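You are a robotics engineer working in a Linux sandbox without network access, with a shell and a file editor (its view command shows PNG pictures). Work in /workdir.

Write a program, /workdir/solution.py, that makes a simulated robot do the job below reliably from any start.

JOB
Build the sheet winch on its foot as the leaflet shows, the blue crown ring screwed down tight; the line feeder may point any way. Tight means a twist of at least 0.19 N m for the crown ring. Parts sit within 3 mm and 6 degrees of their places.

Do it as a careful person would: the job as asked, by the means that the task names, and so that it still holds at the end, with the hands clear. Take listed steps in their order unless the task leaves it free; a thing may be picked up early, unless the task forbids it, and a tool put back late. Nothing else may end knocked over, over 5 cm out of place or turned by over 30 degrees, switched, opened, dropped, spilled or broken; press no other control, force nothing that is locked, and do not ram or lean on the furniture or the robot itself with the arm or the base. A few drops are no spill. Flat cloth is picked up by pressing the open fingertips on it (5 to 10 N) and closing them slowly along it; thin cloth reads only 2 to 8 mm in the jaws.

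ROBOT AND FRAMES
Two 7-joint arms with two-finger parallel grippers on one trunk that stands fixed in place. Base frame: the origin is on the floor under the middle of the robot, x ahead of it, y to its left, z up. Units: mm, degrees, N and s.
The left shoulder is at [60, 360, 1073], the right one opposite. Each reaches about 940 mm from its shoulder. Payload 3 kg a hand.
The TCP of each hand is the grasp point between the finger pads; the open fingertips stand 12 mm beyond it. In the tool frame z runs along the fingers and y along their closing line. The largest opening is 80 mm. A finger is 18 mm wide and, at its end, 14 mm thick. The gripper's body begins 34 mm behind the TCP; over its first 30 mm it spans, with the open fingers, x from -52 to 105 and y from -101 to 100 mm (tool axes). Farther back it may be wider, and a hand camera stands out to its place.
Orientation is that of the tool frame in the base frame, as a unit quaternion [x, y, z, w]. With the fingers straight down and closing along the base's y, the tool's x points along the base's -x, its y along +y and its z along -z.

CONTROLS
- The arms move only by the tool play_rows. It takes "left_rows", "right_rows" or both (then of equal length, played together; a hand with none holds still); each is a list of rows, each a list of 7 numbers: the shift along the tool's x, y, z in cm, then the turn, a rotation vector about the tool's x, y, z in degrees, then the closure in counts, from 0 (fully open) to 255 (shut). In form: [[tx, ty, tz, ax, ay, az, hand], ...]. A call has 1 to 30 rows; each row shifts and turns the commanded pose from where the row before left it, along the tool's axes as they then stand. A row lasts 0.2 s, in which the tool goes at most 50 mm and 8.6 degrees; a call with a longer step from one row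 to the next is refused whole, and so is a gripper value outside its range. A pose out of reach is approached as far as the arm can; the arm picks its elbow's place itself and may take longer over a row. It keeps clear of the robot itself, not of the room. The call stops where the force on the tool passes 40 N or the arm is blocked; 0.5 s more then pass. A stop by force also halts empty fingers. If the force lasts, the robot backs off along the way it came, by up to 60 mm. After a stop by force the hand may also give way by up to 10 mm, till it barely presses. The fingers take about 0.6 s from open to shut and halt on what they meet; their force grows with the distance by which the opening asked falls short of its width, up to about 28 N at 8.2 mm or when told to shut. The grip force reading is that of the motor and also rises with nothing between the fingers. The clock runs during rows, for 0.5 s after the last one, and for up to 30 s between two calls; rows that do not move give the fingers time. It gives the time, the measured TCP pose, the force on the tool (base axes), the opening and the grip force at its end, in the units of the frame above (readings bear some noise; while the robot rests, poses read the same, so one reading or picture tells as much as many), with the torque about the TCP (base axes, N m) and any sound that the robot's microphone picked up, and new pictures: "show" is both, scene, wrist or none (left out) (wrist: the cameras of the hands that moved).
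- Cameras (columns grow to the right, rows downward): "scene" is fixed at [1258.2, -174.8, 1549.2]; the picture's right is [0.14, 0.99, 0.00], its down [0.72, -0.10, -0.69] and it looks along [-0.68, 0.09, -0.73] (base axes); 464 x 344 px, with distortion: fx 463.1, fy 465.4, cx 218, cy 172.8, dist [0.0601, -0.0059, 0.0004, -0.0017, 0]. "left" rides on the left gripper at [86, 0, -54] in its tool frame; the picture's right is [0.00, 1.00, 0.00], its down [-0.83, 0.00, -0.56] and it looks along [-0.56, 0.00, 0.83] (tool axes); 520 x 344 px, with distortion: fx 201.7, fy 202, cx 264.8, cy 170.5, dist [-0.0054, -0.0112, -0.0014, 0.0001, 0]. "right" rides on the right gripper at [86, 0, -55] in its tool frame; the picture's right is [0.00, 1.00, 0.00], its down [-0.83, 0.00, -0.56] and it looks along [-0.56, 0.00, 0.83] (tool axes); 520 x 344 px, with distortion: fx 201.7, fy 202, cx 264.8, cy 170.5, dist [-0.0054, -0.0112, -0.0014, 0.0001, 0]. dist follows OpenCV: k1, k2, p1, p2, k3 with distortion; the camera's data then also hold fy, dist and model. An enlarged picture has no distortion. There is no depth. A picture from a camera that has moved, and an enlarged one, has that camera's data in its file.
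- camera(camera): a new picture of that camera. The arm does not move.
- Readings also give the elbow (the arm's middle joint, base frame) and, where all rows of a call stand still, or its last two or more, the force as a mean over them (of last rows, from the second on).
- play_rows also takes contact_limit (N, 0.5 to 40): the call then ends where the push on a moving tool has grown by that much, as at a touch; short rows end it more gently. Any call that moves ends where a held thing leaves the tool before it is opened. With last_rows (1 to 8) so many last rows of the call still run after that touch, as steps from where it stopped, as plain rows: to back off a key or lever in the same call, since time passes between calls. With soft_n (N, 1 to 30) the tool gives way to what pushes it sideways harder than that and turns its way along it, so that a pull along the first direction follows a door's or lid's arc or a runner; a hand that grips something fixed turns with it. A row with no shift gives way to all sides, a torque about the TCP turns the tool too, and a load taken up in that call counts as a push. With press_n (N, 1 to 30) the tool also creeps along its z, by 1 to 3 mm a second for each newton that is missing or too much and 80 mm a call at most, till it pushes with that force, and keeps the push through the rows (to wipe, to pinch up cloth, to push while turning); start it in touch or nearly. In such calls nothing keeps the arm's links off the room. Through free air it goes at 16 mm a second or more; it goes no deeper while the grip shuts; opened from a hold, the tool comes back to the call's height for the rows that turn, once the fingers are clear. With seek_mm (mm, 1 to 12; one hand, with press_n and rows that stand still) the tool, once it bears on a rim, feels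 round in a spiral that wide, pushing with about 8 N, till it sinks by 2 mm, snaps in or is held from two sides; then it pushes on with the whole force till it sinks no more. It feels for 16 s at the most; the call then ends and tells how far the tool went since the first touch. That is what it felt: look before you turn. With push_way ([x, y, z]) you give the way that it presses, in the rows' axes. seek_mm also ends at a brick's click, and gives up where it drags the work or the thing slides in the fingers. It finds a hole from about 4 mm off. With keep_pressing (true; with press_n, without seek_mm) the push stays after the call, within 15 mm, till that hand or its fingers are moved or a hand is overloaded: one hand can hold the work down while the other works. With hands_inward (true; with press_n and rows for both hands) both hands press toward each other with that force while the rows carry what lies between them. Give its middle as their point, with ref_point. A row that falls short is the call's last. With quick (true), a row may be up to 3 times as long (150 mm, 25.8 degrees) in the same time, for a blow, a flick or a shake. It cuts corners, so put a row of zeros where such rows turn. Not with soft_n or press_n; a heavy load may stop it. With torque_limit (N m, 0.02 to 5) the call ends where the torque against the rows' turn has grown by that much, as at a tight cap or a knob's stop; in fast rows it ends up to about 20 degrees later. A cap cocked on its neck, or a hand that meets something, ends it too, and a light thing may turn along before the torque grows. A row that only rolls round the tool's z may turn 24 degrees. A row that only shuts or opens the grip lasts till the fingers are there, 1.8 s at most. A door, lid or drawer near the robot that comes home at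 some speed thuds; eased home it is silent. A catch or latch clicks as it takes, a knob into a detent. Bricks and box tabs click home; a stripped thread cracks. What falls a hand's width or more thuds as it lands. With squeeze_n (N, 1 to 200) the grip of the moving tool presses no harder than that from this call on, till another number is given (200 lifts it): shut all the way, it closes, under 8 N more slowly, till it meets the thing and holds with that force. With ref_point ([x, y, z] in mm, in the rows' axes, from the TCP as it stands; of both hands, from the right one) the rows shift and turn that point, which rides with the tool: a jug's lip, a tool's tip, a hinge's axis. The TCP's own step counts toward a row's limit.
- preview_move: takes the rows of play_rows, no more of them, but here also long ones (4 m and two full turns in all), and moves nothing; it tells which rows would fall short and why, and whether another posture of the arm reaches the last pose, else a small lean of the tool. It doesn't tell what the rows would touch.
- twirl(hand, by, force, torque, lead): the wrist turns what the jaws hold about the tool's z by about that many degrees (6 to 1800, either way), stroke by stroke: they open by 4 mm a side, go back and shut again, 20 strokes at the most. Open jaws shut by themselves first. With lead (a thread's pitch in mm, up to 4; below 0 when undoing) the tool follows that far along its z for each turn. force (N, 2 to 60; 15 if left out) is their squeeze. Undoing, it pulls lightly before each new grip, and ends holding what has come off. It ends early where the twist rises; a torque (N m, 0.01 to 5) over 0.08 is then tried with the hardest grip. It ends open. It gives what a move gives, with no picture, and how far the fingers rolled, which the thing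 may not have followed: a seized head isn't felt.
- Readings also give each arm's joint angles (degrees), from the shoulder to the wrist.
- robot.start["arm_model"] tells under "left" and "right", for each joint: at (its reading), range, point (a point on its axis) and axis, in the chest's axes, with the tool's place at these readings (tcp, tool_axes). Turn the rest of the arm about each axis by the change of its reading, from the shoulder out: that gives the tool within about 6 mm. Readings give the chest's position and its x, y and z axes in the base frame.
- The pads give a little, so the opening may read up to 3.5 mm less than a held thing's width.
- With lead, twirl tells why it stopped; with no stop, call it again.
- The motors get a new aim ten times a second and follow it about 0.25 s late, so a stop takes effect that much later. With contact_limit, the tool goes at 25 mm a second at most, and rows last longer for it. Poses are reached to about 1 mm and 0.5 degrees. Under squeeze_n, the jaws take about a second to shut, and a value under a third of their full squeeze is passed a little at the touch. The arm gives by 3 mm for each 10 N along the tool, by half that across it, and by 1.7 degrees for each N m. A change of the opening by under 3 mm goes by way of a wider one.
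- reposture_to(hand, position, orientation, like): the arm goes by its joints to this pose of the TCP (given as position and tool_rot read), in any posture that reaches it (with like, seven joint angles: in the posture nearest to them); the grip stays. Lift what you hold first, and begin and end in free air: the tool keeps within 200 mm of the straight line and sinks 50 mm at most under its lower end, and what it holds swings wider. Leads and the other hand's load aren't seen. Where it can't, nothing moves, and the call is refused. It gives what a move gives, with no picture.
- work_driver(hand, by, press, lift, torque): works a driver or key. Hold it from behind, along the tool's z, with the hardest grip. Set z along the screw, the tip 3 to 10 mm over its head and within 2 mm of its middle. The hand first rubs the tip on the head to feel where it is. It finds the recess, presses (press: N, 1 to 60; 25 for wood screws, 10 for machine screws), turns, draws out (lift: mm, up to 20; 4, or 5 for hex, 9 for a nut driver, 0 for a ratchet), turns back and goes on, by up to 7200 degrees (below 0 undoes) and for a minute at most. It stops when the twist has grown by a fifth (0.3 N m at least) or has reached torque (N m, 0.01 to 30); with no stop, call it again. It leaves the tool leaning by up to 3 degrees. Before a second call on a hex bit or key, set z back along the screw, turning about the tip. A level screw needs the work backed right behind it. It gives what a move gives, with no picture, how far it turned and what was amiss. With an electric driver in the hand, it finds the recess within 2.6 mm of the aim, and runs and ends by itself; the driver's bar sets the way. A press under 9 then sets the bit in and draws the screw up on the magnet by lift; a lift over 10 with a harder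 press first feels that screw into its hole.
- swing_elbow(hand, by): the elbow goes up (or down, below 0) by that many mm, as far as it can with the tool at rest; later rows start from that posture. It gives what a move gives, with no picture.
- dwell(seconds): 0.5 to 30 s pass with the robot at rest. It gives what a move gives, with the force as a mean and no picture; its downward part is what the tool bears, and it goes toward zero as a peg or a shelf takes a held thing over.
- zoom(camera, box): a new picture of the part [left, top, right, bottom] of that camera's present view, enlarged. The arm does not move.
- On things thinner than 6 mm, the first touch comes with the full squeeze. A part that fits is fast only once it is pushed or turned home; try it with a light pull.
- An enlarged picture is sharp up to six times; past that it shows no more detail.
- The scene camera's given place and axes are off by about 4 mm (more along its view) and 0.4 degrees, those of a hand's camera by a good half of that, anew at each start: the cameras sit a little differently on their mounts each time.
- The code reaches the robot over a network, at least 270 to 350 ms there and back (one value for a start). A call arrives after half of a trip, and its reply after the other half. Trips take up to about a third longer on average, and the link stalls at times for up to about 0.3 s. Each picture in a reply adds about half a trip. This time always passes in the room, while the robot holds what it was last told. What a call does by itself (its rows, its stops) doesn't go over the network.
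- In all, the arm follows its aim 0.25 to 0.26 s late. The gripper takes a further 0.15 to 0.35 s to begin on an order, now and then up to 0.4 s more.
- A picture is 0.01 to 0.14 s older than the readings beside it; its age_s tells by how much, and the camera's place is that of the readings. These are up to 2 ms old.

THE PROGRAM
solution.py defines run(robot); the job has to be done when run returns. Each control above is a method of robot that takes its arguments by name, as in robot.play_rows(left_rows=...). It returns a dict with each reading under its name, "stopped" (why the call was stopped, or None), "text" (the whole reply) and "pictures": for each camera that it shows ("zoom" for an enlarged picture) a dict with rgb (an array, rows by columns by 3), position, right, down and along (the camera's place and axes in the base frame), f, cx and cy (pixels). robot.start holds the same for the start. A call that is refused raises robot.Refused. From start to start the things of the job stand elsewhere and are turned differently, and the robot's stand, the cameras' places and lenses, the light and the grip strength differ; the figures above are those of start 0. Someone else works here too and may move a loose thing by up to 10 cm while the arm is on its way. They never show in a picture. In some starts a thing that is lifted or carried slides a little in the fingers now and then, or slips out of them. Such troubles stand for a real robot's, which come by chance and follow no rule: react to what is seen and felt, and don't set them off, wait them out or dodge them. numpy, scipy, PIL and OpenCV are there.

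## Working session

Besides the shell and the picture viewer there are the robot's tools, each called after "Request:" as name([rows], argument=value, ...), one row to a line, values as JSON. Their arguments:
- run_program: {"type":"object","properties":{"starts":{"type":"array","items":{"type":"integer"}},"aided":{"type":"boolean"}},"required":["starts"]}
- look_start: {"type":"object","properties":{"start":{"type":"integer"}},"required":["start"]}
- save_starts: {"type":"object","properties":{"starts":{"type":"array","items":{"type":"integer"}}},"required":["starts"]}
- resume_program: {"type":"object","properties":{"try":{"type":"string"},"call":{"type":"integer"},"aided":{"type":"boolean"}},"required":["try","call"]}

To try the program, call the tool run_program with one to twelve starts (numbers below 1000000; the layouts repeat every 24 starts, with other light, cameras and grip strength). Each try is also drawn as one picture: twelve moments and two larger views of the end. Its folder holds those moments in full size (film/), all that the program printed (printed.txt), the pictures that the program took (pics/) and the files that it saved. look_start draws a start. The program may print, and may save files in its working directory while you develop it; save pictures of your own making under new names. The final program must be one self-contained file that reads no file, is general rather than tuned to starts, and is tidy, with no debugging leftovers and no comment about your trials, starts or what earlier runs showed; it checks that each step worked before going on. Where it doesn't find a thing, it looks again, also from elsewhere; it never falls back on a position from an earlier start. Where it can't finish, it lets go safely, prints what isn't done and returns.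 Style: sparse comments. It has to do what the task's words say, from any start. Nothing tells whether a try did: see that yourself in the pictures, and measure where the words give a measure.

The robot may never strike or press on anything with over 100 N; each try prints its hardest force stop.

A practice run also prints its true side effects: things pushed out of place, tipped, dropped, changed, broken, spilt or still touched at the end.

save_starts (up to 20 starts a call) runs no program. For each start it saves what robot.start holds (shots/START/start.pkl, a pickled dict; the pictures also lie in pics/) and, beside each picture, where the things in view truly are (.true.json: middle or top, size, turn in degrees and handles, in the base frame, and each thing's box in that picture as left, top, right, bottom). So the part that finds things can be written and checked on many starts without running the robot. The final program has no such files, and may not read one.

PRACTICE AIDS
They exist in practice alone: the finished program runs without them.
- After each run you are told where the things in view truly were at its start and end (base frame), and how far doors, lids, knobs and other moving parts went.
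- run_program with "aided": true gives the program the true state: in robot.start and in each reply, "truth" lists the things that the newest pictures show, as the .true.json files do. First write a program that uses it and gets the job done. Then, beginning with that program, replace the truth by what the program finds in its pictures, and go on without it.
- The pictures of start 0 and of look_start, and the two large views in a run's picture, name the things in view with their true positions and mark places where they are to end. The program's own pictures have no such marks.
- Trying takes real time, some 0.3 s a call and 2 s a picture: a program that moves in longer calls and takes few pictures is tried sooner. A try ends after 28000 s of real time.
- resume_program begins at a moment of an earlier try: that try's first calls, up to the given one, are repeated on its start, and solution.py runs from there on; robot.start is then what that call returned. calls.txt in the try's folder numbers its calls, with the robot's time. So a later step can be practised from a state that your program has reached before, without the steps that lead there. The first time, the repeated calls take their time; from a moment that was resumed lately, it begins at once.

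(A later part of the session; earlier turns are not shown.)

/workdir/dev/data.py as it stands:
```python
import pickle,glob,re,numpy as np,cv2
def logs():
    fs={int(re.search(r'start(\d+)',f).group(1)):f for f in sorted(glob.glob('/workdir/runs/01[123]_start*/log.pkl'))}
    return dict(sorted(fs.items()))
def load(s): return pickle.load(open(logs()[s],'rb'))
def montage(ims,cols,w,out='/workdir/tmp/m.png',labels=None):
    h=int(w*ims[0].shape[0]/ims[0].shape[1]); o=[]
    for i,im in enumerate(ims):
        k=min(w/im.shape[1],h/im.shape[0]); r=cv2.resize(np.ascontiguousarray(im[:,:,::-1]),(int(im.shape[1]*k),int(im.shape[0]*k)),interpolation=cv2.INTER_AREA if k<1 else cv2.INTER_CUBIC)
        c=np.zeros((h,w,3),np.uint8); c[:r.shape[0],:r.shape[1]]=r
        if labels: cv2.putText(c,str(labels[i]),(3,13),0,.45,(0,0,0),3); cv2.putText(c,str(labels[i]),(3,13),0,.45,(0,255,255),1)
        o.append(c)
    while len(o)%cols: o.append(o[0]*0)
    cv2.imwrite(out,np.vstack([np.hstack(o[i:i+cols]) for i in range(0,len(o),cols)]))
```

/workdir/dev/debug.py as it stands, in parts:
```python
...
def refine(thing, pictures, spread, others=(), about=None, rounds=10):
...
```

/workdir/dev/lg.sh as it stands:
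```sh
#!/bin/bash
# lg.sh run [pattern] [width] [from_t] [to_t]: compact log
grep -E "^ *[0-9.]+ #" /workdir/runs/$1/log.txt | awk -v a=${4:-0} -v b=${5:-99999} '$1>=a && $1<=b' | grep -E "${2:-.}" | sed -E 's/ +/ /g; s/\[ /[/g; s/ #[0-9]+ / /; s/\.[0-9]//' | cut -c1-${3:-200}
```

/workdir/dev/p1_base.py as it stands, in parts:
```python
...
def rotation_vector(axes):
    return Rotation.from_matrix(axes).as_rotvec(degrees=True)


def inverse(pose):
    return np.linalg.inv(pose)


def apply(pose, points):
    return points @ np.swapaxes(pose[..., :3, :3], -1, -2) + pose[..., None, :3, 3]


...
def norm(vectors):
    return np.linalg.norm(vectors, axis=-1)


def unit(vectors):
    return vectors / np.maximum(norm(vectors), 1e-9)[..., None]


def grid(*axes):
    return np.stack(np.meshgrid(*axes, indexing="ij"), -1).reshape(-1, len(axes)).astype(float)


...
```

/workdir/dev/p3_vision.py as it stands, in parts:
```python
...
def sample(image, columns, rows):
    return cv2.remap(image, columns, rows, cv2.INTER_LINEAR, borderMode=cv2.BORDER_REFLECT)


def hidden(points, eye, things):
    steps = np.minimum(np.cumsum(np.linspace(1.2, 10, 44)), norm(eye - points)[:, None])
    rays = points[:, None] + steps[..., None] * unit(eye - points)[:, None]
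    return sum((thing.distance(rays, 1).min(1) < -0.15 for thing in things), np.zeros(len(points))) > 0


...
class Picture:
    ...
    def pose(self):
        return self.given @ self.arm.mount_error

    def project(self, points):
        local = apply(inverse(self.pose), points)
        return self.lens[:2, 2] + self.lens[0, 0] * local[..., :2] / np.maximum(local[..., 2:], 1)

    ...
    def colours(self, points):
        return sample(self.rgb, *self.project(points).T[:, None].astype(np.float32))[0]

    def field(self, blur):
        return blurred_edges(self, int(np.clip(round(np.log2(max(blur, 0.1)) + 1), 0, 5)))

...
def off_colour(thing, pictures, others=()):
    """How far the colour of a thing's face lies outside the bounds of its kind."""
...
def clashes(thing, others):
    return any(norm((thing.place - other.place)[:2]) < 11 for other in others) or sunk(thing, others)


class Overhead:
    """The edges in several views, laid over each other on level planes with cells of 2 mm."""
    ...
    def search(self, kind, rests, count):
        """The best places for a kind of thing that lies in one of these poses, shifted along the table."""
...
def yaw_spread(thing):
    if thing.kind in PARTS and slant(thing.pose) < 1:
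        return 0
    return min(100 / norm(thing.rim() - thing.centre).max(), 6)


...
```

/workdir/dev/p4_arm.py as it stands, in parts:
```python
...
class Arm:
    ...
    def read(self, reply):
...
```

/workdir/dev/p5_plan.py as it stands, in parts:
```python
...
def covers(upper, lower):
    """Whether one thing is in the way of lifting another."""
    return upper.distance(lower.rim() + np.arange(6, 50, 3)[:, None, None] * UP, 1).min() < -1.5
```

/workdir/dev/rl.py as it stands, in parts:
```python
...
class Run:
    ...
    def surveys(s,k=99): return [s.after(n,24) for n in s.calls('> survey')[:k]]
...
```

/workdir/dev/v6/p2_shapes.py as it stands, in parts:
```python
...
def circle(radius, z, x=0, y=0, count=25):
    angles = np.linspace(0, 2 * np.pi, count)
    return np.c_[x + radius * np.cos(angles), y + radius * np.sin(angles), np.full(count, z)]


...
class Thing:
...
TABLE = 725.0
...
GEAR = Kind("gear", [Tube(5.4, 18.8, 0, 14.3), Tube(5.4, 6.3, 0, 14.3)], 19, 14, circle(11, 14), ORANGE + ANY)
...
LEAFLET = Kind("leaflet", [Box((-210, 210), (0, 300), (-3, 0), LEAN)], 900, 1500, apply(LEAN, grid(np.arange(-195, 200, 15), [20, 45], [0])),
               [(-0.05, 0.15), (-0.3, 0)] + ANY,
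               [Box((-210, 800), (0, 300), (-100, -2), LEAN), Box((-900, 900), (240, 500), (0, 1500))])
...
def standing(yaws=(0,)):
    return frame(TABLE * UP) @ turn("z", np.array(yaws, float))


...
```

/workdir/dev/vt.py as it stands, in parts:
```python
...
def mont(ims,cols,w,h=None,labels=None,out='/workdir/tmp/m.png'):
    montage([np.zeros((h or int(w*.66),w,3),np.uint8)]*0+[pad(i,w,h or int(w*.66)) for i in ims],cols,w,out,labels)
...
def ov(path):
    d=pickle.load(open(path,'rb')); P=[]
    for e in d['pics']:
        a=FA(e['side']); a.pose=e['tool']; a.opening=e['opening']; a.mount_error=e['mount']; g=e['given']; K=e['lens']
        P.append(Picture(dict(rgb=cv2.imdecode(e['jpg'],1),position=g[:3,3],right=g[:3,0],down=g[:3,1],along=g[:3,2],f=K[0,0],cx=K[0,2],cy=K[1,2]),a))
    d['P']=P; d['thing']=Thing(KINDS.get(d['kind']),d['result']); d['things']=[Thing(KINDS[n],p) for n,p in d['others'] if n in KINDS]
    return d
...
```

View /workdir/tmp/m.png

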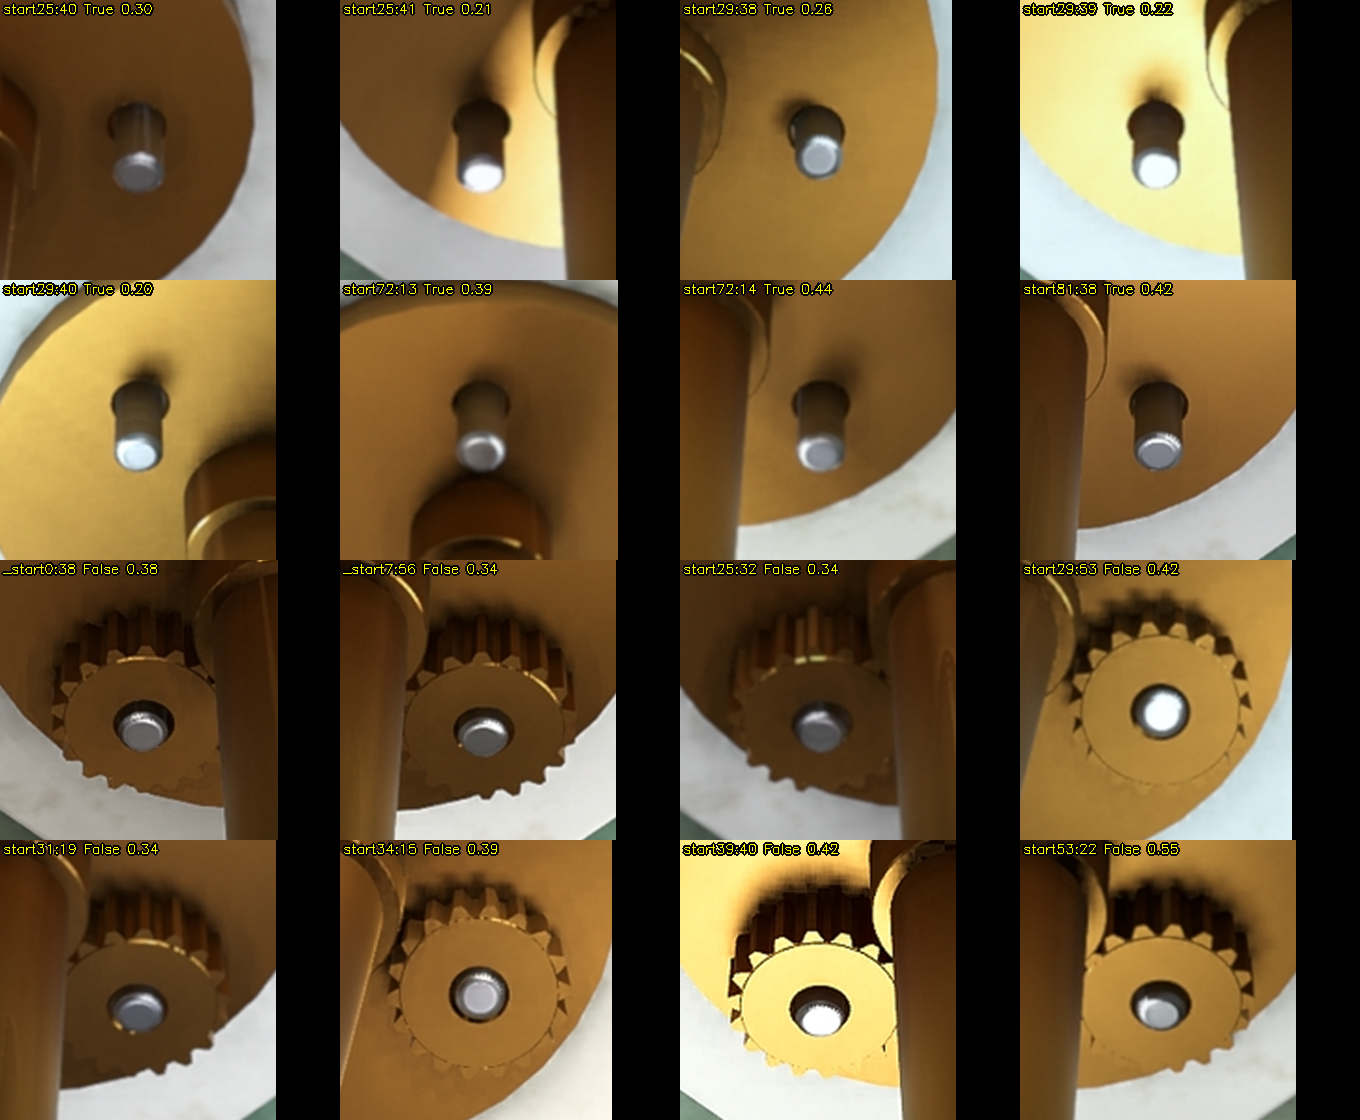

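```bash
cd /workdir && cat > dev/t46.py <<'E'
exec(open('/workdir/dev/vt.py').read())
rows=pickle.load(open('/workdir/tmp/gearrows.pkl','rb'))
def toothed(gear,pictures,others):
    out=[]
    for p in pictures:
        row=[]
        for r,z in ((18.8,14.3),(19,7),(19,3)):
            pts=apply(gear.pose,circle(r,z,count=145)[1:])
            ok=p.covers(pts)&~hidden(pts+2*unit(p.pose[:3,3]-pts),p.pose[:3,3],[gear,p.hand,*others])
            tone=np.log(p.colours(pts).sum(1)+30.)
            e=norm(sample(p.field(0),*p.project(pts).T[:,None].astype(np.float32))[0])
            tone=np.where(ok,tone,np.nan); d=tone-np.roll(tone,4); d2=np.nan_to_num(d-np.roll(d,4))
            sp=np.abs(np.fft.rfft(d2))/max(ok.sum(),1)
            row+=[ok.sum(),e[ok].mean() if ok.any() else 0,np.median(e[ok]) if ok.any() else 0,sp[18],sp[8:40].argmax()+8]
        out.append(row)
    return np.array(out[0])
for r,n,rec,m in sorted(rows,key=lambda r:r[2]):
    d=ov('/workdir/runs/%s/ov%03d.pkl'%(r,n))
    print(r,n,rec,m,toothed(Thing(GEAR,d['start']),d['P'],d['things']))
E
python dev/t46.py | cut -c1-170
```

```text
023_start0 38 False 0.38 [111.     0.23   0.13   0.3   19.    50.     0.36   0.32   0.22  19.    50.     0.37   0.33   0.1   16.  ]
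023_start0 44 False 0.41 [118.     0.34   0.24   0.58  17.    52.     0.38   0.37   0.31  18.    52.     0.32   0.33   0.23  16.  ]
023_start1 20 False 0.34 [124.     0.29   0.21   0.25  18.    55.     0.4    0.4    0.26  17.    54.     0.36   0.38   0.25  17.  ]
023_start1 34 False 0.35 [117.     0.34   0.28   0.15  19.    52.     0.42   0.37   0.35  18.    52.     0.47   0.48   0.07  20.  ]
023_start7 37 False 0.32 [119.     0.33   0.23   0.16  19.    53.     0.43   0.44   0.32  18.    52.     0.38   0.33   0.12  18.  ]
023_start7 56 False 0.34 [111.     0.33   0.22   0.48  18.    50.     0.34   0.29   0.37  17.    50.     0.37   0.35   0.18  15.  ]
023_start8 36 False 0.43 [117.     0.33   0.25   0.55  18.    52.     0.39   0.36   0.42  18.    52.     0.42   0.4    0.08  21.  ]
023_start8 40 False 0.33 [111.     0.3    0.21   0.12  17.    50.     0.39   0.32   0.26  17.    50.     0.3    0.2    0.08  15.  ]
024_start24 15 False 0.39 [117.     0.32   0.26   0.13  16.    54.     0.42   0.41   0.28  18.    52.     0.4    0.39   0.16  19.  ]
024_start24 27 False 0.36 [109.     0.34   0.25   0.2   17.    50.     0.42   0.43   0.39  18.    50.     0.56   0.53   0.16  19.  ]
024_start25 32 False 0.34 [121.     0.28   0.19   0.17  18.    55.     0.47   0.49   0.19  19.    54.     0.38   0.36   0.27  18.  ]
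024_start27 23 False 0.42 [117.     0.32   0.28   0.8   18.    52.     0.42   0.43   0.33  18.    52.     0.43   0.39   0.19  21.  ]
024_start27 35 False 0.36 [113.     0.27   0.16   0.35  19.    51.     0.4    0.35   0.31  18.    51.     0.43   0.39   0.31  17.  ]
024_start28 15 False 0.31 [122.     0.27   0.18   0.12  19.    55.     0.36   0.34   0.27  19.    53.     0.34   0.3    0.12  17.  ]
024_start28 27 False 0.4 [110.     0.34   0.27   0.12  17.    50.     0.4    0.38   0.33  18.    50.     0.41   0.41   0.19  16.  ]
024_start29 53 False 0.42 [144.     0.21   0.1    0.6   18.    72.     0.21   0.18   0.58  18.    71.     0.23   0.18   0.11  17.  ]
024_start29 57 False 0.43 [120.     0.33   0.2    0.42  18.    55.     0.35   0.31   0.42  17.    53.     0.37   0.35   0.16  20.  ]
024_start30 18 False 0.35 [110.     0.25   0.14   0.2   19.    50.     0.38   0.34   0.24  19.    50.     0.35   0.3    0.14  16.  ]
024_start30 30 False 0.35 [120.     0.3    0.2    0.24  17.    54.     0.47   0.47   0.52  18.    53.     0.51   0.5    0.14  19.  ]
024_start31 15 False 0.34 [113.     0.37   0.35   0.28  17.    51.     0.44   0.43   0.32  18.    50.     0.41   0.44   0.24  17.  ]
024_start31 19 False 0.34 [113.     0.3    0.23   0.2   16.    51.     0.44   0.43   0.32  18.    51.     0.4    0.42   0.12  16.  ]
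024_start32 26 False 0.31 [111.     0.32   0.25   0.21  19.    50.     0.36   0.34   0.28  19.    50.     0.23   0.18   0.13  19.  ]
024_start32 38 False 0.33 [122.     0.32   0.24   0.12  16.    55.     0.43   0.42   0.36  18.    53.     0.38   0.34   0.18  17.  ]
024_start33 31 False 0.3 [118.     0.28   0.16   0.49  18.    52.     0.4    0.33   0.3   17.    52.     0.38   0.38   0.15  21.  ]
024_start33 43 False 0.35 [120.     0.29   0.22   0.61  18.    54.     0.39   0.37   0.28  17.    53.     0.41   0.36   0.18  16.  ]
024_start34 15 False 0.39 [144.     0.22   0.16   0.22  18.    72.     0.32   0.33   0.48  18.    70.     0.4    0.36   0.18  15.  ]
024_start34 19 False 0.31 [127.     0.29   0.18   0.42  19.    55.     0.36   0.32   0.19  16.    54.     0.33   0.34   0.08  22.  ]
024_start35 41 False 0.42 [118.     0.33   0.22   0.22  19.    52.     0.39   0.38   0.28  17.    52.     0.35   0.34   0.09  20.  ]
024_start35 53 False 0.38 [124.     0.35   0.31   0.25  17.    54.     0.38   0.33   0.4   17.    54.     0.44   0.45   0.07  20.  ]
025_start53 18 False 0.41 [118.     0.34   0.25   0.88  19.    52.     0.29   0.2    0.17  15.    52.     0.23   0.18   0.23  17.  ]
026_start39 40 False 0.42 [116.     0.35   0.28   0.2   17.    52.     0.42   0.38   0.51  18.    51.     0.38   0.34   0.24  17.  ]
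026_start39 44 False 0.51 [114.     0.35   0.29   0.76  18.    51.     0.36   0.35   0.29  18.    51.     0.44   0.44   0.26  20.  ]
026_start42 24 False 0.46 [114.     0.36   0.3    0.3   18.    51.     0.43   0.46   0.43  18.    51.     0.37   0.41   0.06  21.  ]
026_start42 28 False 0.39 [129.     0.34   0.26   0.5   17.    56.     0.36   0.34   0.32  17.    55.     0.37   0.35   0.25  22.  ]
026_start53 18 False 0.41 [118.     0.35   0.3    0.93  18.    53.     0.3    0.21   0.21  19.    52.     0.29   0.26   0.22  16.  ]
026_start53 22 False 0.55 [111.     0.28   0.15   0.76  19.    50.     0.37   0.3    0.24  18.    49.     0.41   0.41   0.21  16.  ]
027_start72 18 False 0.43 [118.     0.39   0.35   0.38  17.    52.     0.42   0.44   0.32  17.    52.     0.43   0.42   0.17  16.  ]
027_start75 18 False 0.49 [118.     0.3    0.19   0.43  18.    52.     0.44   0.45   0.26  18.    52.     0.37   0.37   0.11  16.  ]
027_start75 22 False 0.39 [110.     0.36   0.32   0.36  17.    50.     0.43   0.42   0.4   18.    50.     0.43   0.45   0.21  17.  ]
027_start77 15 False 0.42 [118.     0.32   0.24   0.64  18.    53.     0.29   0.21   0.37  18.    52.     0.28   0.19   0.01  22.  ]
027_start77 19 False 0.59 [109.     0.3    0.18   0.59  19.    50.     0.37   0.34   0.16  15.    50.     0.33   0.28   0.18  16.  ]
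027_start78 15 False 0.49 [114.     0.31   0.21   0.1   19.    51.     0.36   0.29   0.27  18.    50.     0.34   0.31   0.09  20.  ]
027_start78 19 False 0.47 [114.     0.34   0.27   0.2   17.    52.     0.4    0.4    0.41  18.    52.     0.5    0.49   0.14  15.  ]
027_start81 36 False 0.42 [117.     0.28   0.15   0.62  18.    52.     0.41   0.39   0.27  18.    52.     0.39   0.38   0.16  21.  ]
027_start82 15 False 0.39 [118.     0.32   0.22   0.92  19.    53.     0.35   0.32   0.25  16.    52.     0.42   0.34   0.38  17.  ]
027_start82 19 False 0.41 [138.     0.26   0.2    0.09  19.    62.     0.44   0.47   0.23  19.    62.     0.37   0.37   0.1   20.  ]
027_start83 15 False 0.4 [125.     0.3    0.28   0.22  19.    54.     0.34   0.29   0.47  18.    54.     0.27   0.19   0.33  17.  ]
027_start83 19 False 0.49 [123.     0.29   0.21   0.24  18.    54.     0.38   0.35   0.35  17.    53.     0.4    0.38   0.05  21.  ]
027_start85 19 False 0.4 [126.     0.35   0.31   0.33  17.    55.     0.4    0.4    0.26  17.    54.     0.41   0.44   0.13  19.  ]
027_start85 20 False 0.35 [144.     0.26   0.2    0.22  19.    75.     0.41   0.39   0.35  18.    75.     0.33   0.31   0.37  17.  ]
027_start85 24 False 0.39 [122.     0.35   0.27   0.28  17.    53.     0.38   0.34   0.41  18.    53.     0.39   0.37   0.14  16.  ]
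027_start86 15 False 0.42 [116.     0.3    0.22   0.1   16.    52.     0.37   0.35   0.28  18.    51.     0.29   0.26   0.1   18.  ]
027_start86 23 False 0.48 [113.     0.25   0.13   0.29  19.    51.     0.42   0.39   0.3   18.    51.     0.46   0.47   0.35  17.  ]
027_start88 18 False 0.55 [117.     0.28   0.16   0.46  18.    52.     0.36   0.34   0.31  18.    52.     0.37   0.35   0.04  22.  ]
027_start88 22 False 0.48 [122.     0.34   0.27   0.09  17.    53.     0.43   0.44   0.39  18.    53.     0.43   0.4    0.19  17.  ]
027_start89 24 False 0.5 [111.     0.33   0.24   0.28  17.    50.     0.46   0.39   0.32  18.    49.     0.37   0.34   0.03  12.  ]
027_start89 28 False 0.49 [118.     0.34   0.29   0.4   17.    53.     0.43   0.37   0.33  18.    52.     0.47   0.46   0.11  15.  ]
027_start91 21 False 0.51 [120.     0.26   0.14   0.62  18.    53.     0.41   0.43   0.36  18.    53.     0.43   0.42   0.33  17.  ]
027_start91 25 False 0.41 [117.     0.36   0.28   0.22  19.    53.     0.4    0.33   0.44  18.    52.     0.33   0.28   0.11  17.  ]
023_start0 31 True 0.18 [144.     0.16   0.08   0.03   8.    75.     0.17   0.08   0.13  16.    75.     0.13   0.06   0.05  15.  ]
023_start0 32 True 0.25 [118.     0.22   0.12   0.03  15.    52.     0.17   0.14   0.03   8.    52.     0.16   0.12   0.01   8.  ]
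023_start0 33 True 0.22 [144.     0.18   0.08   0.03  12.    75.     0.17   0.13   0.07  12.    75.     0.18   0.11   0.09  13.  ]
023_start7 30 True 0.23 [144.     0.18   0.13   0.03  11.    75.     0.08   0.05   0.     8.    75.     0.08   0.07   0.01  19.  ]
023_start7 31 True 0.17 [144.     0.19   0.1    0.05  15.    75.     0.24   0.2    0.03   8.    75.     0.28   0.23   0.    16.  ]
023_start7 32 True 0.29 [144.     0.13   0.05   0.01  11.    75.     0.07   0.05   0.01  19.    75.     0.07   0.04   0.    14.  ]
023_start7 39 True 0.22 [115.     0.18   0.04   0.04   9.    52.     0.22   0.05   0.     8.    51.     0.19   0.04   0.01   8.  ]
023_start7 40 True 0.27 [144.     0.2    0.06   0.03   8.    76.     0.25   0.17   0.     9.    76.     0.21   0.12   0.    15.  ]
023_start7 41 True 0.35 [121.     0.17   0.07   0.07  11.    54.     0.06   0.04   0.    15.    53.     0.07   0.05   0.01  18.  ]
024_start25 39 True 0.26 [144.     0.18   0.14   0.01   9.    75.     0.1    0.07   0.    17.    75.     0.08   0.08   0.01  24.  ]
024_start25 40 True 0.3 [144.     0.08   0.06   0.    23.    75.     0.08   0.07   0.01  10.    75.     0.07   0.05   0.01  12.  ]
024_start25 41 True 0.21 [110.     0.2    0.08   0.01   8.    50.     0.22   0.07   0.04  11.    50.     0.16   0.06   0.04   9.  ]
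024_start29 38 True 0.26 [144.     0.04   0.02   0.    13.    72.     0.06   0.06   0.01  15.    71.     0.05   0.04   0.01  18.  ]
024_start29 39 True 0.22 [111.     0.21   0.07   0.     8.    50.     0.19   0.06   0.     8.    50.     0.11   0.07   0.    13.  ]
024_start29 40 True 0.2 [144.     0.19   0.07   0.04   8.    75.     0.14   0.04   0.     8.    75.     0.1    0.06   0.    16.  ]
027_start72 13 True 0.39 [144.     0.17   0.09   0.02  10.    75.     0.07   0.05   0.01  17.    75.     0.06   0.04   0.01  11.  ]
027_start72 14 True 0.44 [117.     0.19   0.06   0.04  10.    52.     0.11   0.06   0.01   8.    51.     0.09   0.06   0.01   8.  ]
027_start81 38 True 0.42 [107.     0.16   0.05   0.05  11.    49.     0.04   0.03   0.     8.    49.     0.04   0.04   0.    17.  ]
```

```bash
cd /workdir && cat > dev/t46.py <<'E'
exec(open('/workdir/dev/vt.py').read())
rows=pickle.load(open('/workdir/tmp/gearrows.pkl','rb'))
def toothed(gear,p,others):
    pts=apply(gear.pose,np.vstack([circle(19,z,count=145)[1:] for z in (6,9,12)])).reshape(3,144,3)
    flat=pts.reshape(-1,3)
    ok=(p.covers(flat)&~hidden(flat+2*unit(p.pose[:3,3]-flat),p.pose[:3,3],[gear,p.hand,*others])).reshape(3,144)
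    tone=np.where(ok,np.log(p.colours(flat).sum(1)+30.).reshape(3,144),np.nan)
    rip=np.abs(2*tone-np.roll(tone,4,1)-np.roll(tone,-4,1))
    rip2=np.abs(tone-np.roll(tone,4,1))-np.abs(tone-np.roll(tone,8,1))
    return np.nanmedian(rip),np.nanpercentile(rip,30),np.nanmean(rip2),np.isfinite(rip).sum()
R={True:[],False:[]}
for r,n,rec,m in rows:
    d=ov('/workdir/runs/%s/ov%03d.pkl'%(r,n))
    R[rec].append(toothed(Thing(GEAR,d['start']),d['P'][0],d['things']))
np.set_printoptions(precision=3)
for k,v in R.items(): print(k); print(np.percentile(v,[0,5,20,50,90,100],axis=0).T)
E
python dev/t46.py | cut -c1-170;  bash dev/lg.sh 027_start81 . 220 374 392
```

```text
True
[[  0.01    0.015   0.018   0.023   0.05    0.098]
 [  0.006   0.006   0.009   0.012   0.023   0.051]
 [ -0.124  -0.113  -0.086  -0.045  -0.02   -0.013]
 [180.    182.55  192.6   278.    278.    280.   ]]
False
[[  0.248   0.3     0.359   0.45    0.571   0.789]
 [  0.086   0.144   0.176   0.23    0.302   0.435]
 [ -0.116  -0.066   0.032   0.085   0.148   0.184]
 [182.    183.    188.    194.    210.2   278.   ]]
 374 fingers 80 -> 80.0 [619. 6.4 924.8][135. 0. -12.] F [-0.1 0.1 -0.1]
 374 ~ ov036 gear@[573.7 51.5 746.2] tilt0 m0.42 moved [0.1 -0.3 -0.8]
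 374 < seated True cpu0
 374 > count_in gear@[573.6 51.8 747. ] tilt0 m0.00 
 374 > advance 
 374 > take gear@[616.1 199.4 725. ] tilt0 m0.78, pick(left w37 play10 [622.2 199.4 741.9][0. 0. 20.] c2) 
 382 fingers 47 -> 47.1 [360.1 350.1 1290.1][-0. -0. 0.] F [0.1 -0.3 0.1]
 387 ~ ov037 gear@[615.8 198.6 725. ] tilt0 m0.60 moved [-0.2 -0.8 0. ]
 390 · play_ l {'contact_limit': 6} p [622.3, 198.3, 758.3] F [0.7, -1.2, 0.5] o 47.1 STOP stopped in row 5 (left hand): the force stopped in row 5 (left hand): the force on the tool changed by as much as was asked; the 
 390 creep to [622. 198.6 757.3] err [-0.3 0. 1.2] [-0. -0.1 -0.1] lag [0. 0. 0.] F [0.7 -1.2 0.5]
 390 !! take Trouble('the fingers met something on their way to the gear') truth: feed[416, 21, 742] t90
 390 > recover 
 390 > free_hand 
 391 > seated gear@[646.3 50.9 747. ] tilt0 m0.00 {'match': 0.4}
```

```bash
cd /workdir && ls runs/027_start81 | grep -v '^ov' ; bash dev/lg.sh 027_start81 'seen' 700 | head -2; grep -n "^ *39[0-9]\.\|^ *38[0-9]\." runs/027_start81/joints.txt | cut -c1-200; ls runs/027_start81/pics | sed -n '1,3p;$p'; grep -n " 38[0-9]\.\| 39[0-9]\." runs/027_start81/calls.txt | cut -c1-250 | head -20
```

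```text
calls.txt
film
film.png
joints.txt
log.txt
pics
printed.txt
solution.py
 107 seen leaf(531,-195 t0 m50) bloc(610,-108 t0 m57) hous(985,11 t0 m43) shaf(620,-109 t0 m59) drum(811,151 t0 m52) jaw(860,-122 t0 m54) ring(765,-163 t0 m65) spac(487,39 t0 m58) ring(495,205 t0 m75) gear(616,199 t0 m78) gear(448,-59 t0 m71) feed(675,-41 t150 m51) cage(432,-145 t0 m54) cage(331,208 t0 m47) pin(574,-52 t0 m50) pin(381,-31 t0 m42)
 239 seen leaf(531,-195 t0 m50) bloc(610,-108 t0 m57) hous(985,11 t0 m43) shaf(620,-109 t0 m59) drum(811,151 t0 m52) jaw(860,-122 t0 m54) ring(765,-163 t0 m65) spac(487,39 t0 m58) ring(495,205 t0 m75) gear(616,199 t0 m78) gear(448,-59 t0 m71) cage(432,-145 t0 m54) cage(331,208 t0 m47) pin(574,-52 t0 m50) pin(381,-31 t0 m42) feed(417,8 t91 m65)
125: 380.5 #211 r r [ 359.  -350.9 1289.8][-0. -0. -0.] [  2. -43.   0. 125.   0.  98.   2.] [ -98. -365. 1358.] off 0
126: 382.3 #212 l p [ 360.7  349.8 1289.9][-0. -0.  0.] [  2. -43.   0. 125.   0.  98.   2.] [ -94.  366. 1361.] off 0
127: 385.4 #213 l r [622.9 199.1 900.3][-0.  0. 20.] [ 14.  29.   0. 101.   5.  69.  12.] [ 278.  306. 1309.] off 1
128: 387.5 #214 l p [623.7 199.2 775.2][-0.  0. 20.] [ 14.  42.   1. 101.   5.  57.  11.] [ 324.  291. 1253.] off -3
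129: 390.3 #216 l p [622.3 198.3 758.3][-0.  0. 20.] [ 14.  44.   1. 100.   5.  55.  11.] [ 331.  288. 1244.] off -3
130: 391.7 #217 l p [622.4 198.3 758.4][-0.  0. 20.] [ 14.  44.   1. 100.   5.  55.  11.] [ 331.  288. 1244.] off -3
131: 393.9 #218 l p [622.5 198.5 900.8][-0.  0. 20.] [ 14.  29.   1. 102.   5.  69.  12.] [ 274.  306. 1310.] off -0
132: 395.9 #219 l r [602.1  95.8 924.7][-45.   0. -12.] [ 24.  16.   1. 124.   8.  29. -26.] [ 214.  290. 1353.] off -0
133: 397.6 #220 l p [602.1  95.7 924.8][-45.   0. -12.] [ 24.  16.   1. 124.   8.  29. -26.] [ 214.  290. 1353.] off -0
000_left.json
000_left.png
000_right.json
528_zoom.png
211:211 380.5 s reposture_to
212:212 382.3 s play_rows
213:213 385.4 s reposture_to
214:214 387.5 s play_rows
215:215 387.9 s zoom
216:216 390.3 s play_rows
217:217 391.7 s play_rows
218:218 393.9 s play_rows
219:219 395.9 s reposture_to
220:220 397.6 s play_rows
221:221 398.0 s zoom
```

View /workdir/runs/027_start81/film.png

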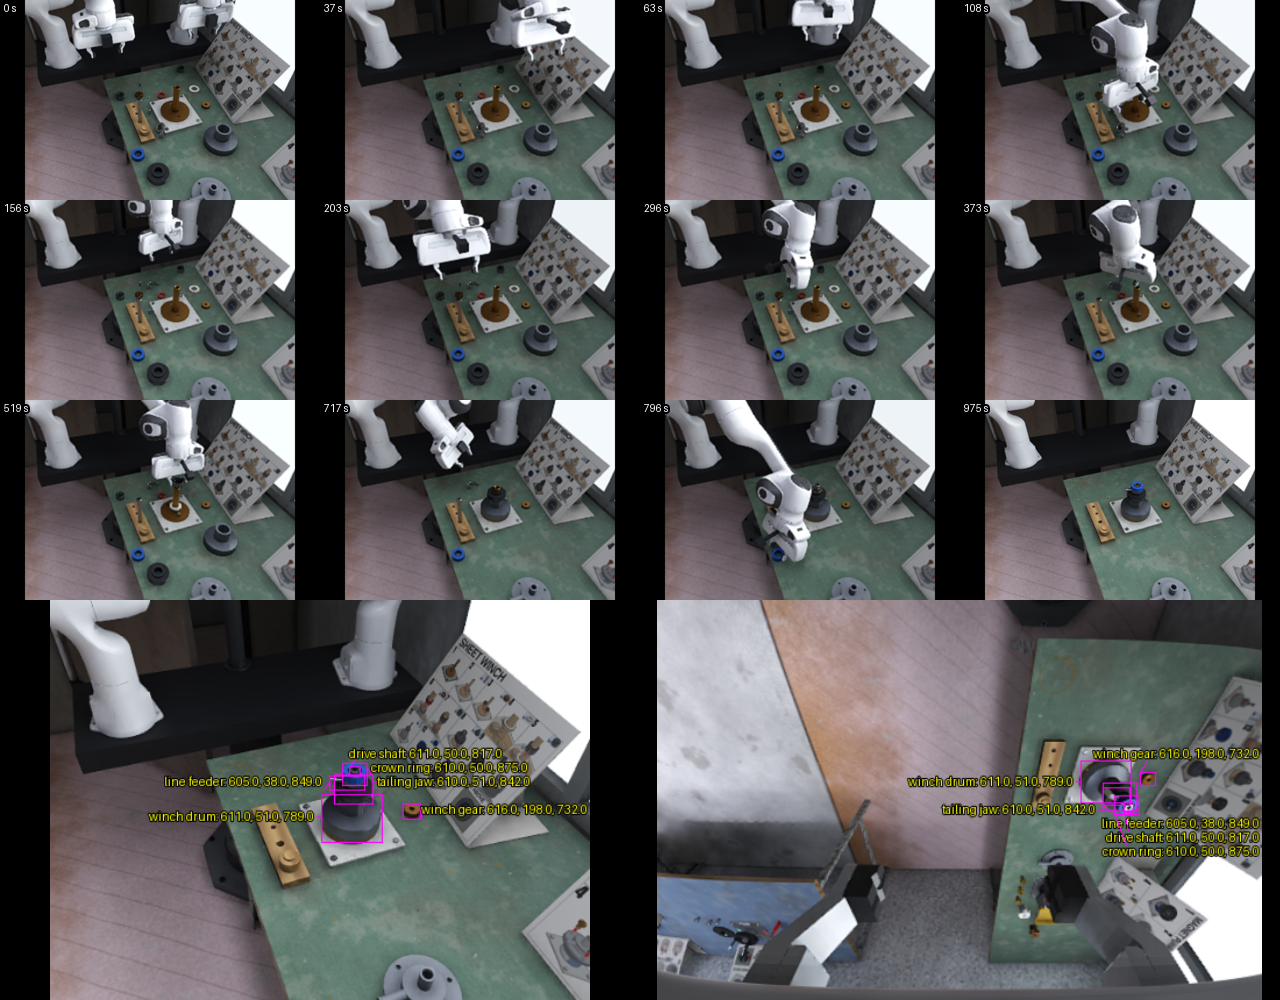

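```bash
cd /workdir && grep -n "390\.[0-9] #" runs/027_start81/log.txt | cut -c1-900; ls runs/027_start81/film
```

```text
181: 390.3 #216    · play_ l {'contact_limit': 6} p [622.3, 198.3, 758.3] F [0.7, -1.2, 0.5] o 47.1 STOP stopped in row 5 (left hand): the force  stopped in row 5 (left hand): the force on the tool changed by as much as was asked; the commanded pose now lies on the row's line, as far along as the tool got
182: 390.3 #216    creep to [622.  198.6 757.3] err [-0.3  0.   1.2] [-0.  -0.1 -0.1] lag [0. 0. 0.] F [ 0.7 -1.2  0.5]
183: 390.3 #216    !! take Trouble('the fingers met something on their way to the gear') truth: feed[416, 21, 742] t90
184: 390.3 #216  > recover  
185: 390.3 #216   > free_hand  
00_0s.png
01_37s.png
02_63s.png
03_108s.png
04_156s.png
05_203s.png
06_296s.png
07_373s.png
08_519s.png
09_717s.png
10_796s.png
11_975s.png
```

```bash
cd /workdir && cat > dev/t47.py <<'E'
import re,glob,json,numpy as np,pickle
T={}
for s in range(20):
    for f in glob.glob('/workdir/shots/%d/pics/*.true.json'%s):
        d=json.load(open(f)); d=d if isinstance(d,list) else d.get('things',d)
        for t in d:
            T.setdefault(s,{}).setdefault(t['name'],t)
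    print(s,{k.split()[-1]:(v.get('centre') or v.get('top'),v.get('yaw')) for k,v in T[s].items() if k.split()[-1] in('leaflet','block','foot','housing','card')})
print(T[0].keys())
for f in sorted(glob.glob('/workdir/runs/02[5-9]_start*/log.txt')):
    s=[l for l in open(f).read().split('\n') if ' seen ' in l][:1]
    n=int(f.split('start')[1].split('/')[0])
    for l in s: print(f.split('/')[3],n%24,re.findall(r'(?:leaf|bloc)\(.*?\)',l),T[n%24].get('leaflet',{}).get('centre'))
E
python dev/t47.py
```

```text
0 {'leaflet': ([528.0, 355.0, 858.0], 3.0), 'block': ([610.0, -110.0, 748.0], 0.0)}
1 {'leaflet': ([629.0, 354.0, 858.0], -4.0), 'block': ([568.0, -122.0, 748.0], -4.0)}
2 {'leaflet': ([658.0, 374.0, 858.0], -1.0), 'block': ([610.0, -110.0, 748.0], 0.0)}
3 {'leaflet': ([620.0, 351.0, 858.0], 3.0), 'block': ([623.0, -130.0, 748.0], 9.0)}
4 {'leaflet': ([676.0, 367.0, 858.0], -2.0), 'block': ([604.0, -109.0, 748.0], 0.0)}
5 {'block': ([573.0, -57.0, 748.0], -92.0), 'housing': ([702.0, -385.0, 753.0], -90.0)}
6 {'leaflet': ([606.0, 439.0, 858.0], -4.0), 'block': ([561.0, 17.0, 748.0], 0.0)}
7 {'leaflet': ([564.0, 456.0, 858.0], 0.0), 'block': ([586.0, -12.0, 748.0], 4.0)}
8 {'leaflet': ([605.0, 365.0, 858.0], 2.0), 'block': ([640.0, -122.0, 748.0], 5.0)}
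9 {'leaflet': ([550.0, 367.0, 858.0], -5.0), 'block': ([610.0, -110.0, 748.0], 0.0)}
10 {'housing': ([702.0, -385.0, 753.0], -90.0)}
11 {'leaflet': ([695.0, 318.0, 858.0], -2.0), 'block': ([615.0, -136.0, 748.0], -4.0)}
12 {'leaflet': ([650.0, 368.0, 858.0], 5.0), 'block': ([610.0, -96.0, 748.0], 7.0)}
13 {'leaflet': ([501.0, 369.0, 858.0], -1.0), 'block': ([549.0, -113.0, 748.0], -17.0)}
14 {'leaflet': ([668.0, 420.0, 858.0], -3.0), 'block': ([637.0, -44.0, 748.0], -6.0)}
15 {'housing': ([702.0, -385.0, 753.0], -90.0), 'block': ([593.0, 7.0, 748.0], -90.0)}
16 {'leaflet': ([657.0, 420.0, 858.0], -2.0), 'block': ([597.0, -36.0, 748.0], 2.0)}
17 {'leaflet': ([596.0, 367.0, 858.0], 1.0), 'block': ([659.0, -102.0, 748.0], 12.0)}
18 {'housing': ([702.0, -385.0, 753.0], -90.0), 'block': ([578.0, 35.0, 748.0], -101.0)}
19 {'leaflet': ([574.0, 482.0, 858.0], 0.0), 'block': ([532.0, 0.0, 748.0], 0.0)}
dict_keys(['gear pin', 'winch gear', 'roller cage', 'thrust ring', 'bearing spacer', 'winch drum', 'tailing jaw', 'line feeder', 'drive shaft', 'crown ring', 'leaflet', 'winch parts block'])
025_start39 15 ['leaf(927,65 t0 m70)', 'bloc(592,5 t0 m52)'] None
025_start40 16 ['leaf(654,327 t0 m71)', 'bloc(597,-36 t0 m55)'] [657.0, 420.0, 858.0]
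025_start41 17 ['leaf(598,273 t0 m58)', 'bloc(659,-103 t0 m54)'] [596.0, 367.0, 858.0]
025_start42 18 ['leaf(959,-104 t0 m64)', 'bloc(579,34 t0 m50)'] None
025_start43 19 ['leaf(575,387 t0 m67)', 'bloc(533,0 t0 m54)'] [574.0, 482.0, 858.0]
025_start48 0 ['leaf(532,262 t0 m68)', 'bloc(610,-108 t0 m52)'] [528.0, 355.0, 858.0]
025_start49 1 ['leaf(621,261 t0 m66)', 'bloc(568,-122 t0 m54)'] [629.0, 354.0, 858.0]
025_start50 2 ['leaf(656,281 t0 m71)', 'bloc(610,-109 t0 m52)'] [658.0, 374.0, 858.0]
025_start53 5 ['leaf(965,45 t0 m71)', 'bloc(572,-57 t0 m54)'] None
025_start55 7 ['leaf(565,364 t0 m64)', 'bloc(585,-12 t0 m60)'] [564.0, 456.0, 858.0]
025_start58 10 ['leaf(981,25 t0 m56)', 'bloc(602,-4 t0 m48)'] None
025_start59 11 ['leaf(693,224 t0 m58)', 'bloc(615,-137 t0 m49)'] [695.0, 318.0, 858.0]
026_start39 15 ['leaf(926,65 t0 m68)', 'bloc(592,5 t0 m51)'] None
026_start42 18 ['leaf(959,-103 t0 m66)', 'bloc(579,34 t0 m50)'] None
026_start48 0 ['leaf(532,262 t0 m65)', 'bloc(610,-108 t0 m52)'] [528.0, 355.0, 858.0]
026_start49 1 ['leaf(622,261 t0 m68)', 'bloc(568,-122 t0 m55)'] [629.0, 354.0, 858.0]
026_start50 2 ['leaf(657,281 t0 m69)', 'bloc(610,-109 t0 m52)'] [658.0, 374.0, 858.0]
026_start53 5 ['leaf(965,45 t0 m66)', 'bloc(572,-58 t0 m54)'] None
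026_start55 7 ['leaf(565,364 t0 m65)', 'bloc(585,-12 t0 m59)'] [564.0, 456.0, 858.0]
026_start58 10 ['leaf(980,26 t0 m67)', 'bloc(602,-4 t0 m50)'] None
026_start59 11 ['leaf(693,224 t0 m58)', 'bloc(615,-137 t0 m48)'] [695.0, 318.0, 858.0]
027_start72 0 ['leaf(533,261 t0 m60)', 'bloc(610,-110 t0 m51)'] [528.0, 355.0, 858.0]
027_start75 3 ['leaf(625,258 t0 m68)', 'bloc(623,-128 t0 m56)'] [620.0, 351.0, 858.0]
027_start77 5 ['leaf(967,45 t0 m71)', 'bloc(572,-57 t0 m56)'] None
027_start78 6 ['leaf(600,347 t0 m65)', 'bloc(561,17 t0 m58)'] [606.0, 439.0, 858.0]
027_start81 9 ['leaf(531,-195 t0 m50)', 'bloc(610,-108 t0 m57)'] [550.0, 367.0, 858.0]
027_start82 10 ['leaf(976,23 t0 m76)', 'bloc(601,-4 t0 m52)'] None
027_start83 11 ['leaf(693,224 t0 m69)', 'bloc(616,-138 t0 m49)'] [695.0, 318.0, 858.0]
027_start85 13 ['leaf(501,273 t0 m66)', 'bloc(549,-113 t0 m48)'] [501.0, 369.0, 858.0]
027_start86 14 ['leaf(662,325 t0 m76)', 'bloc(636,-44 t0 m61)'] [668.0, 420.0, 858.0]
027_start88 16 ['leaf(655,328 t0 m71)', 'bloc(598,-36 t0 m49)'] [657.0, 420.0, 858.0]
027_start89 17 ['leaf(597,274 t0 m70)', 'bloc(659,-101 t0 m54)'] [596.0, 367.0, 858.0]
027_start91 19 ['leaf(574,386 t0 m70)', 'bloc(532,0 t0 m57)'] [574.0, 482.0, 858.0]
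```

```bash
cd /workdir && cat dev/rl.py; cat dev/data.py | head -30; ls start0 start0/pics; ls tmp | head -50
```

```text
# loads pictures of a run: Run('021_start3').surveys() -> list of 16 Pictures each; .pics(a,b) by call number
exec(open('/workdir/dev/vt.py').read())
import json,os
class Run:
    def __init__(s,name):
        s.dir='/workdir/runs/%s/'%name; s.log=open(s.dir+'log.txt').read().split('\n'); s.arms={k:FA(k) for k in('right','left')}
        for l in s.log:
            m=re.search(r'cal (\w+) foot@\[(.*?)\].*?\[(.*?)\] \[(.*?)\]',l)
            if m:
                f=lambda i:np.array(m.group(i).split(),float); a=s.arms[m.group(1)]; a.mount_error=nudge(np.r_[f(3),f(4)/10]); a.foot=Thing(FOOT,frame(f(2))@turn('z',90.*(abs(f(2)[0]-750)<20)))
        s.foot=s.arms['right'].foot
        s.side={}; s.open={}
        for l in open(s.dir+'joints.txt'):
            w=l.split(); s.side[int(w[1][1:])]={'l':'left','r':'right'}[w[2]]
        files=sorted(int(f[:-10]) for f in os.listdir(s.dir+'pics') if f.endswith('zoom.json'))
        s.zooms=[int(l.split()[0]) for l in open(s.dir+'calls.txt') if l.split()[-1]=='zoom']; s.file=dict(zip(s.zooms,files)); s.nf=(len(files),len(s.zooms))
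    def pic(s,n,opening=80):
        d=json.load(open(s.dir+'pics/%03d_zoom.json'%s.file[n])); d['rgb']=cv2.imread(s.dir+'pics/%03d_zoom.png'%s.file[n])[:,:,::-1].copy()
        a=s.arms[s.side[max(k for k in s.side if k<n)]]; a.opening=opening; p=Picture(d,a); p.n=n; return p
    def calls(s,pat): return [int(re.search(r'#(\d+)',l).group(1)) for l in s.log if re.search(pat,l)]
    def after(s,n,k): return [s.pic(z) for z in [z for z in s.zooms if z>n][:k]]
    def surveys(s,k=99): return [s.after(n,24) for n in s.calls('> survey')[:k]]
def crop(p,P,r=30,k=3):
    uv=p.project(np.array([P],float))[0]; sc=p.lens[0,0]/norm(p.pose[:3,3]-P); h=int(r*sc)
    return cv2.getRectSubPix(np.ascontiguousarray(p.rgb),(2*h,2*h),(float(uv[0]),float(uv[1])))
import pickle,glob,re,numpy as np,cv2
def logs():
    fs={int(re.search(r'start(\d+)',f).group(1)):f for f in sorted(glob.glob('/workdir/runs/01[123]_start*/log.pkl'))}
    return dict(sorted(fs.items()))
def load(s): return pickle.load(open(logs()[s],'rb'))
def montage(ims,cols,w,out='/workdir/tmp/m.png',labels=None):
    h=int(w*ims[0].shape[0]/ims[0].shape[1]); o=[]
    for i,im in enumerate(ims):
        k=min(w/im.shape[1],h/im.shape[0]); r=cv2.resize(np.ascontiguousarray(im[:,:,::-1]),(int(im.shape[1]*k),int(im.shape[0]*k)),interpolation=cv2.INTER_AREA if k<1 else cv2.INTER_CUBIC)
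        c=np.zeros((h,w,3),np.uint8); c[:r.shape[0],:r.shape[1]]=r
        if labels: cv2.putText(c,str(labels[i]),(3,13),0,.45,(0,0,0),3); cv2.putText(c,str(labels[i]),(3,13),0,.45,(0,255,255),1)
        o.append(c)
    while len(o)%cols: o.append(o[0]*0)
    cv2.imwrite(out,np.vstack([np.hstack(o[i:i+cols]) for i in range(0,len(o),cols)]))
start0:
pics

start0/pics:
000_left.json
000_left.png
000_right.json
000_right.png
000_scene.json
000_scene.png
a.png
a.py
a.txt
b.py
b.txt
c.py
cal.pkl
e.py
feed.pkl
foot.pkl
gear.pkl
gearrows.pkl
grip.pkl
m.png
m0.png
m1.png
m2.png
m_021_start3.png
m_021_start6.png
mem.log
o1
o2
o3
o4
q.py
```

```bash
cd /workdir && cat > dev/t48.py <<'E'
exec(open('/workdir/dev/rl.py').read())
R=Run(sys.argv[1]); P=R.surveys(1)[0]; foot=R.foot
O=Overhead(P,foot.place,540)
yaw=rotation_vector(foot.pose[:3,:3])[2]
def facing(guess):
    to_foot, to_robot = apply(inverse(guess.pose), np.array([foot.place, [0, 0, TABLE]]))[:, 1]
    return -400 < to_foot < -100 and to_robot < 0
G=O.search(LEAFLET,standing(yaw + grid([0, 180], np.arange(-12, 13, 1.5)).sum(1)),80)
n=0
for i,g in enumerate(G):
    if facing(g):
        f=refine(g,P,[2,2,0,0,0,yaw_spread(g)],[foot],rounds=6)
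        print(i,g.place,round(g.match,2),clashes(g,[foot]),round(off_colour(g,P,[foot]),2),'->',f.place,round(f.match,2),round(off_colour(f,P,[foot]),2)); n+=1
        if n>12: break
mont([p.rgb for p in P],6,260,172)
E
python dev/t48.py 027_start81
```

```text
0 [ 530.6 -194.1  725. ] 0.3 False 0.02 -> [ 530.34 -194.48  725.  ] 0.51 0.02
1 [ 570.6 -194.1  725. ] 0.3 False 0.02 -> [ 571.44 -194.5   725.  ] 0.49 0.02
2 [ 508.6 -194.1  725. ] 0.29 False 0.02 -> [ 513.92 -194.5   725.  ] 0.49 0.02
3 [ 624.6 -194.1  725. ] 0.29 False 0.02 -> [ 624.72 -194.45  725.  ] 0.46 0.02
4 [ 482.6 -194.1  725. ] 0.29 False 0.02 -> [ 480.33 -194.51  725.  ] 0.47 0.02
5 [ 636.6 -194.1  725. ] 0.29 False 0.02 -> [ 637.4  -194.51  725.  ] 0.42 0.01
6 [ 678.6 -194.1  725. ] 0.29 False 0.01 -> [ 678.04 -194.5   725.  ] 0.46 0.01
7 [ 588.6 -194.1  725. ] 0.29 False 0.02 -> [ 587.52 -194.47  725.  ] 0.47 0.03
8 [ 666.6 -194.1  725. ] 0.29 False 0.01 -> [ 665.52 -194.53  725.  ] 0.4 0.01
9 [ 732.6 -194.1  725. ] 0.29 False 0.02 -> [ 733.41 -194.48  725.  ] 0.44 0.02
10 [ 694.6 -194.1  725. ] 0.28 False 0.01 -> [ 697.48 -194.51  725.  ] 0.45 0.01
11 [ 648.6 -194.1  725. ] 0.28 False 0.02 -> [ 649.31 -194.51  725.  ] 0.38 0.02
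12 [ 714.6 -194.1  725. ] 0.28 False 0.02 -> [ 716.17 -194.47  725.  ] 0.44 0.01
```

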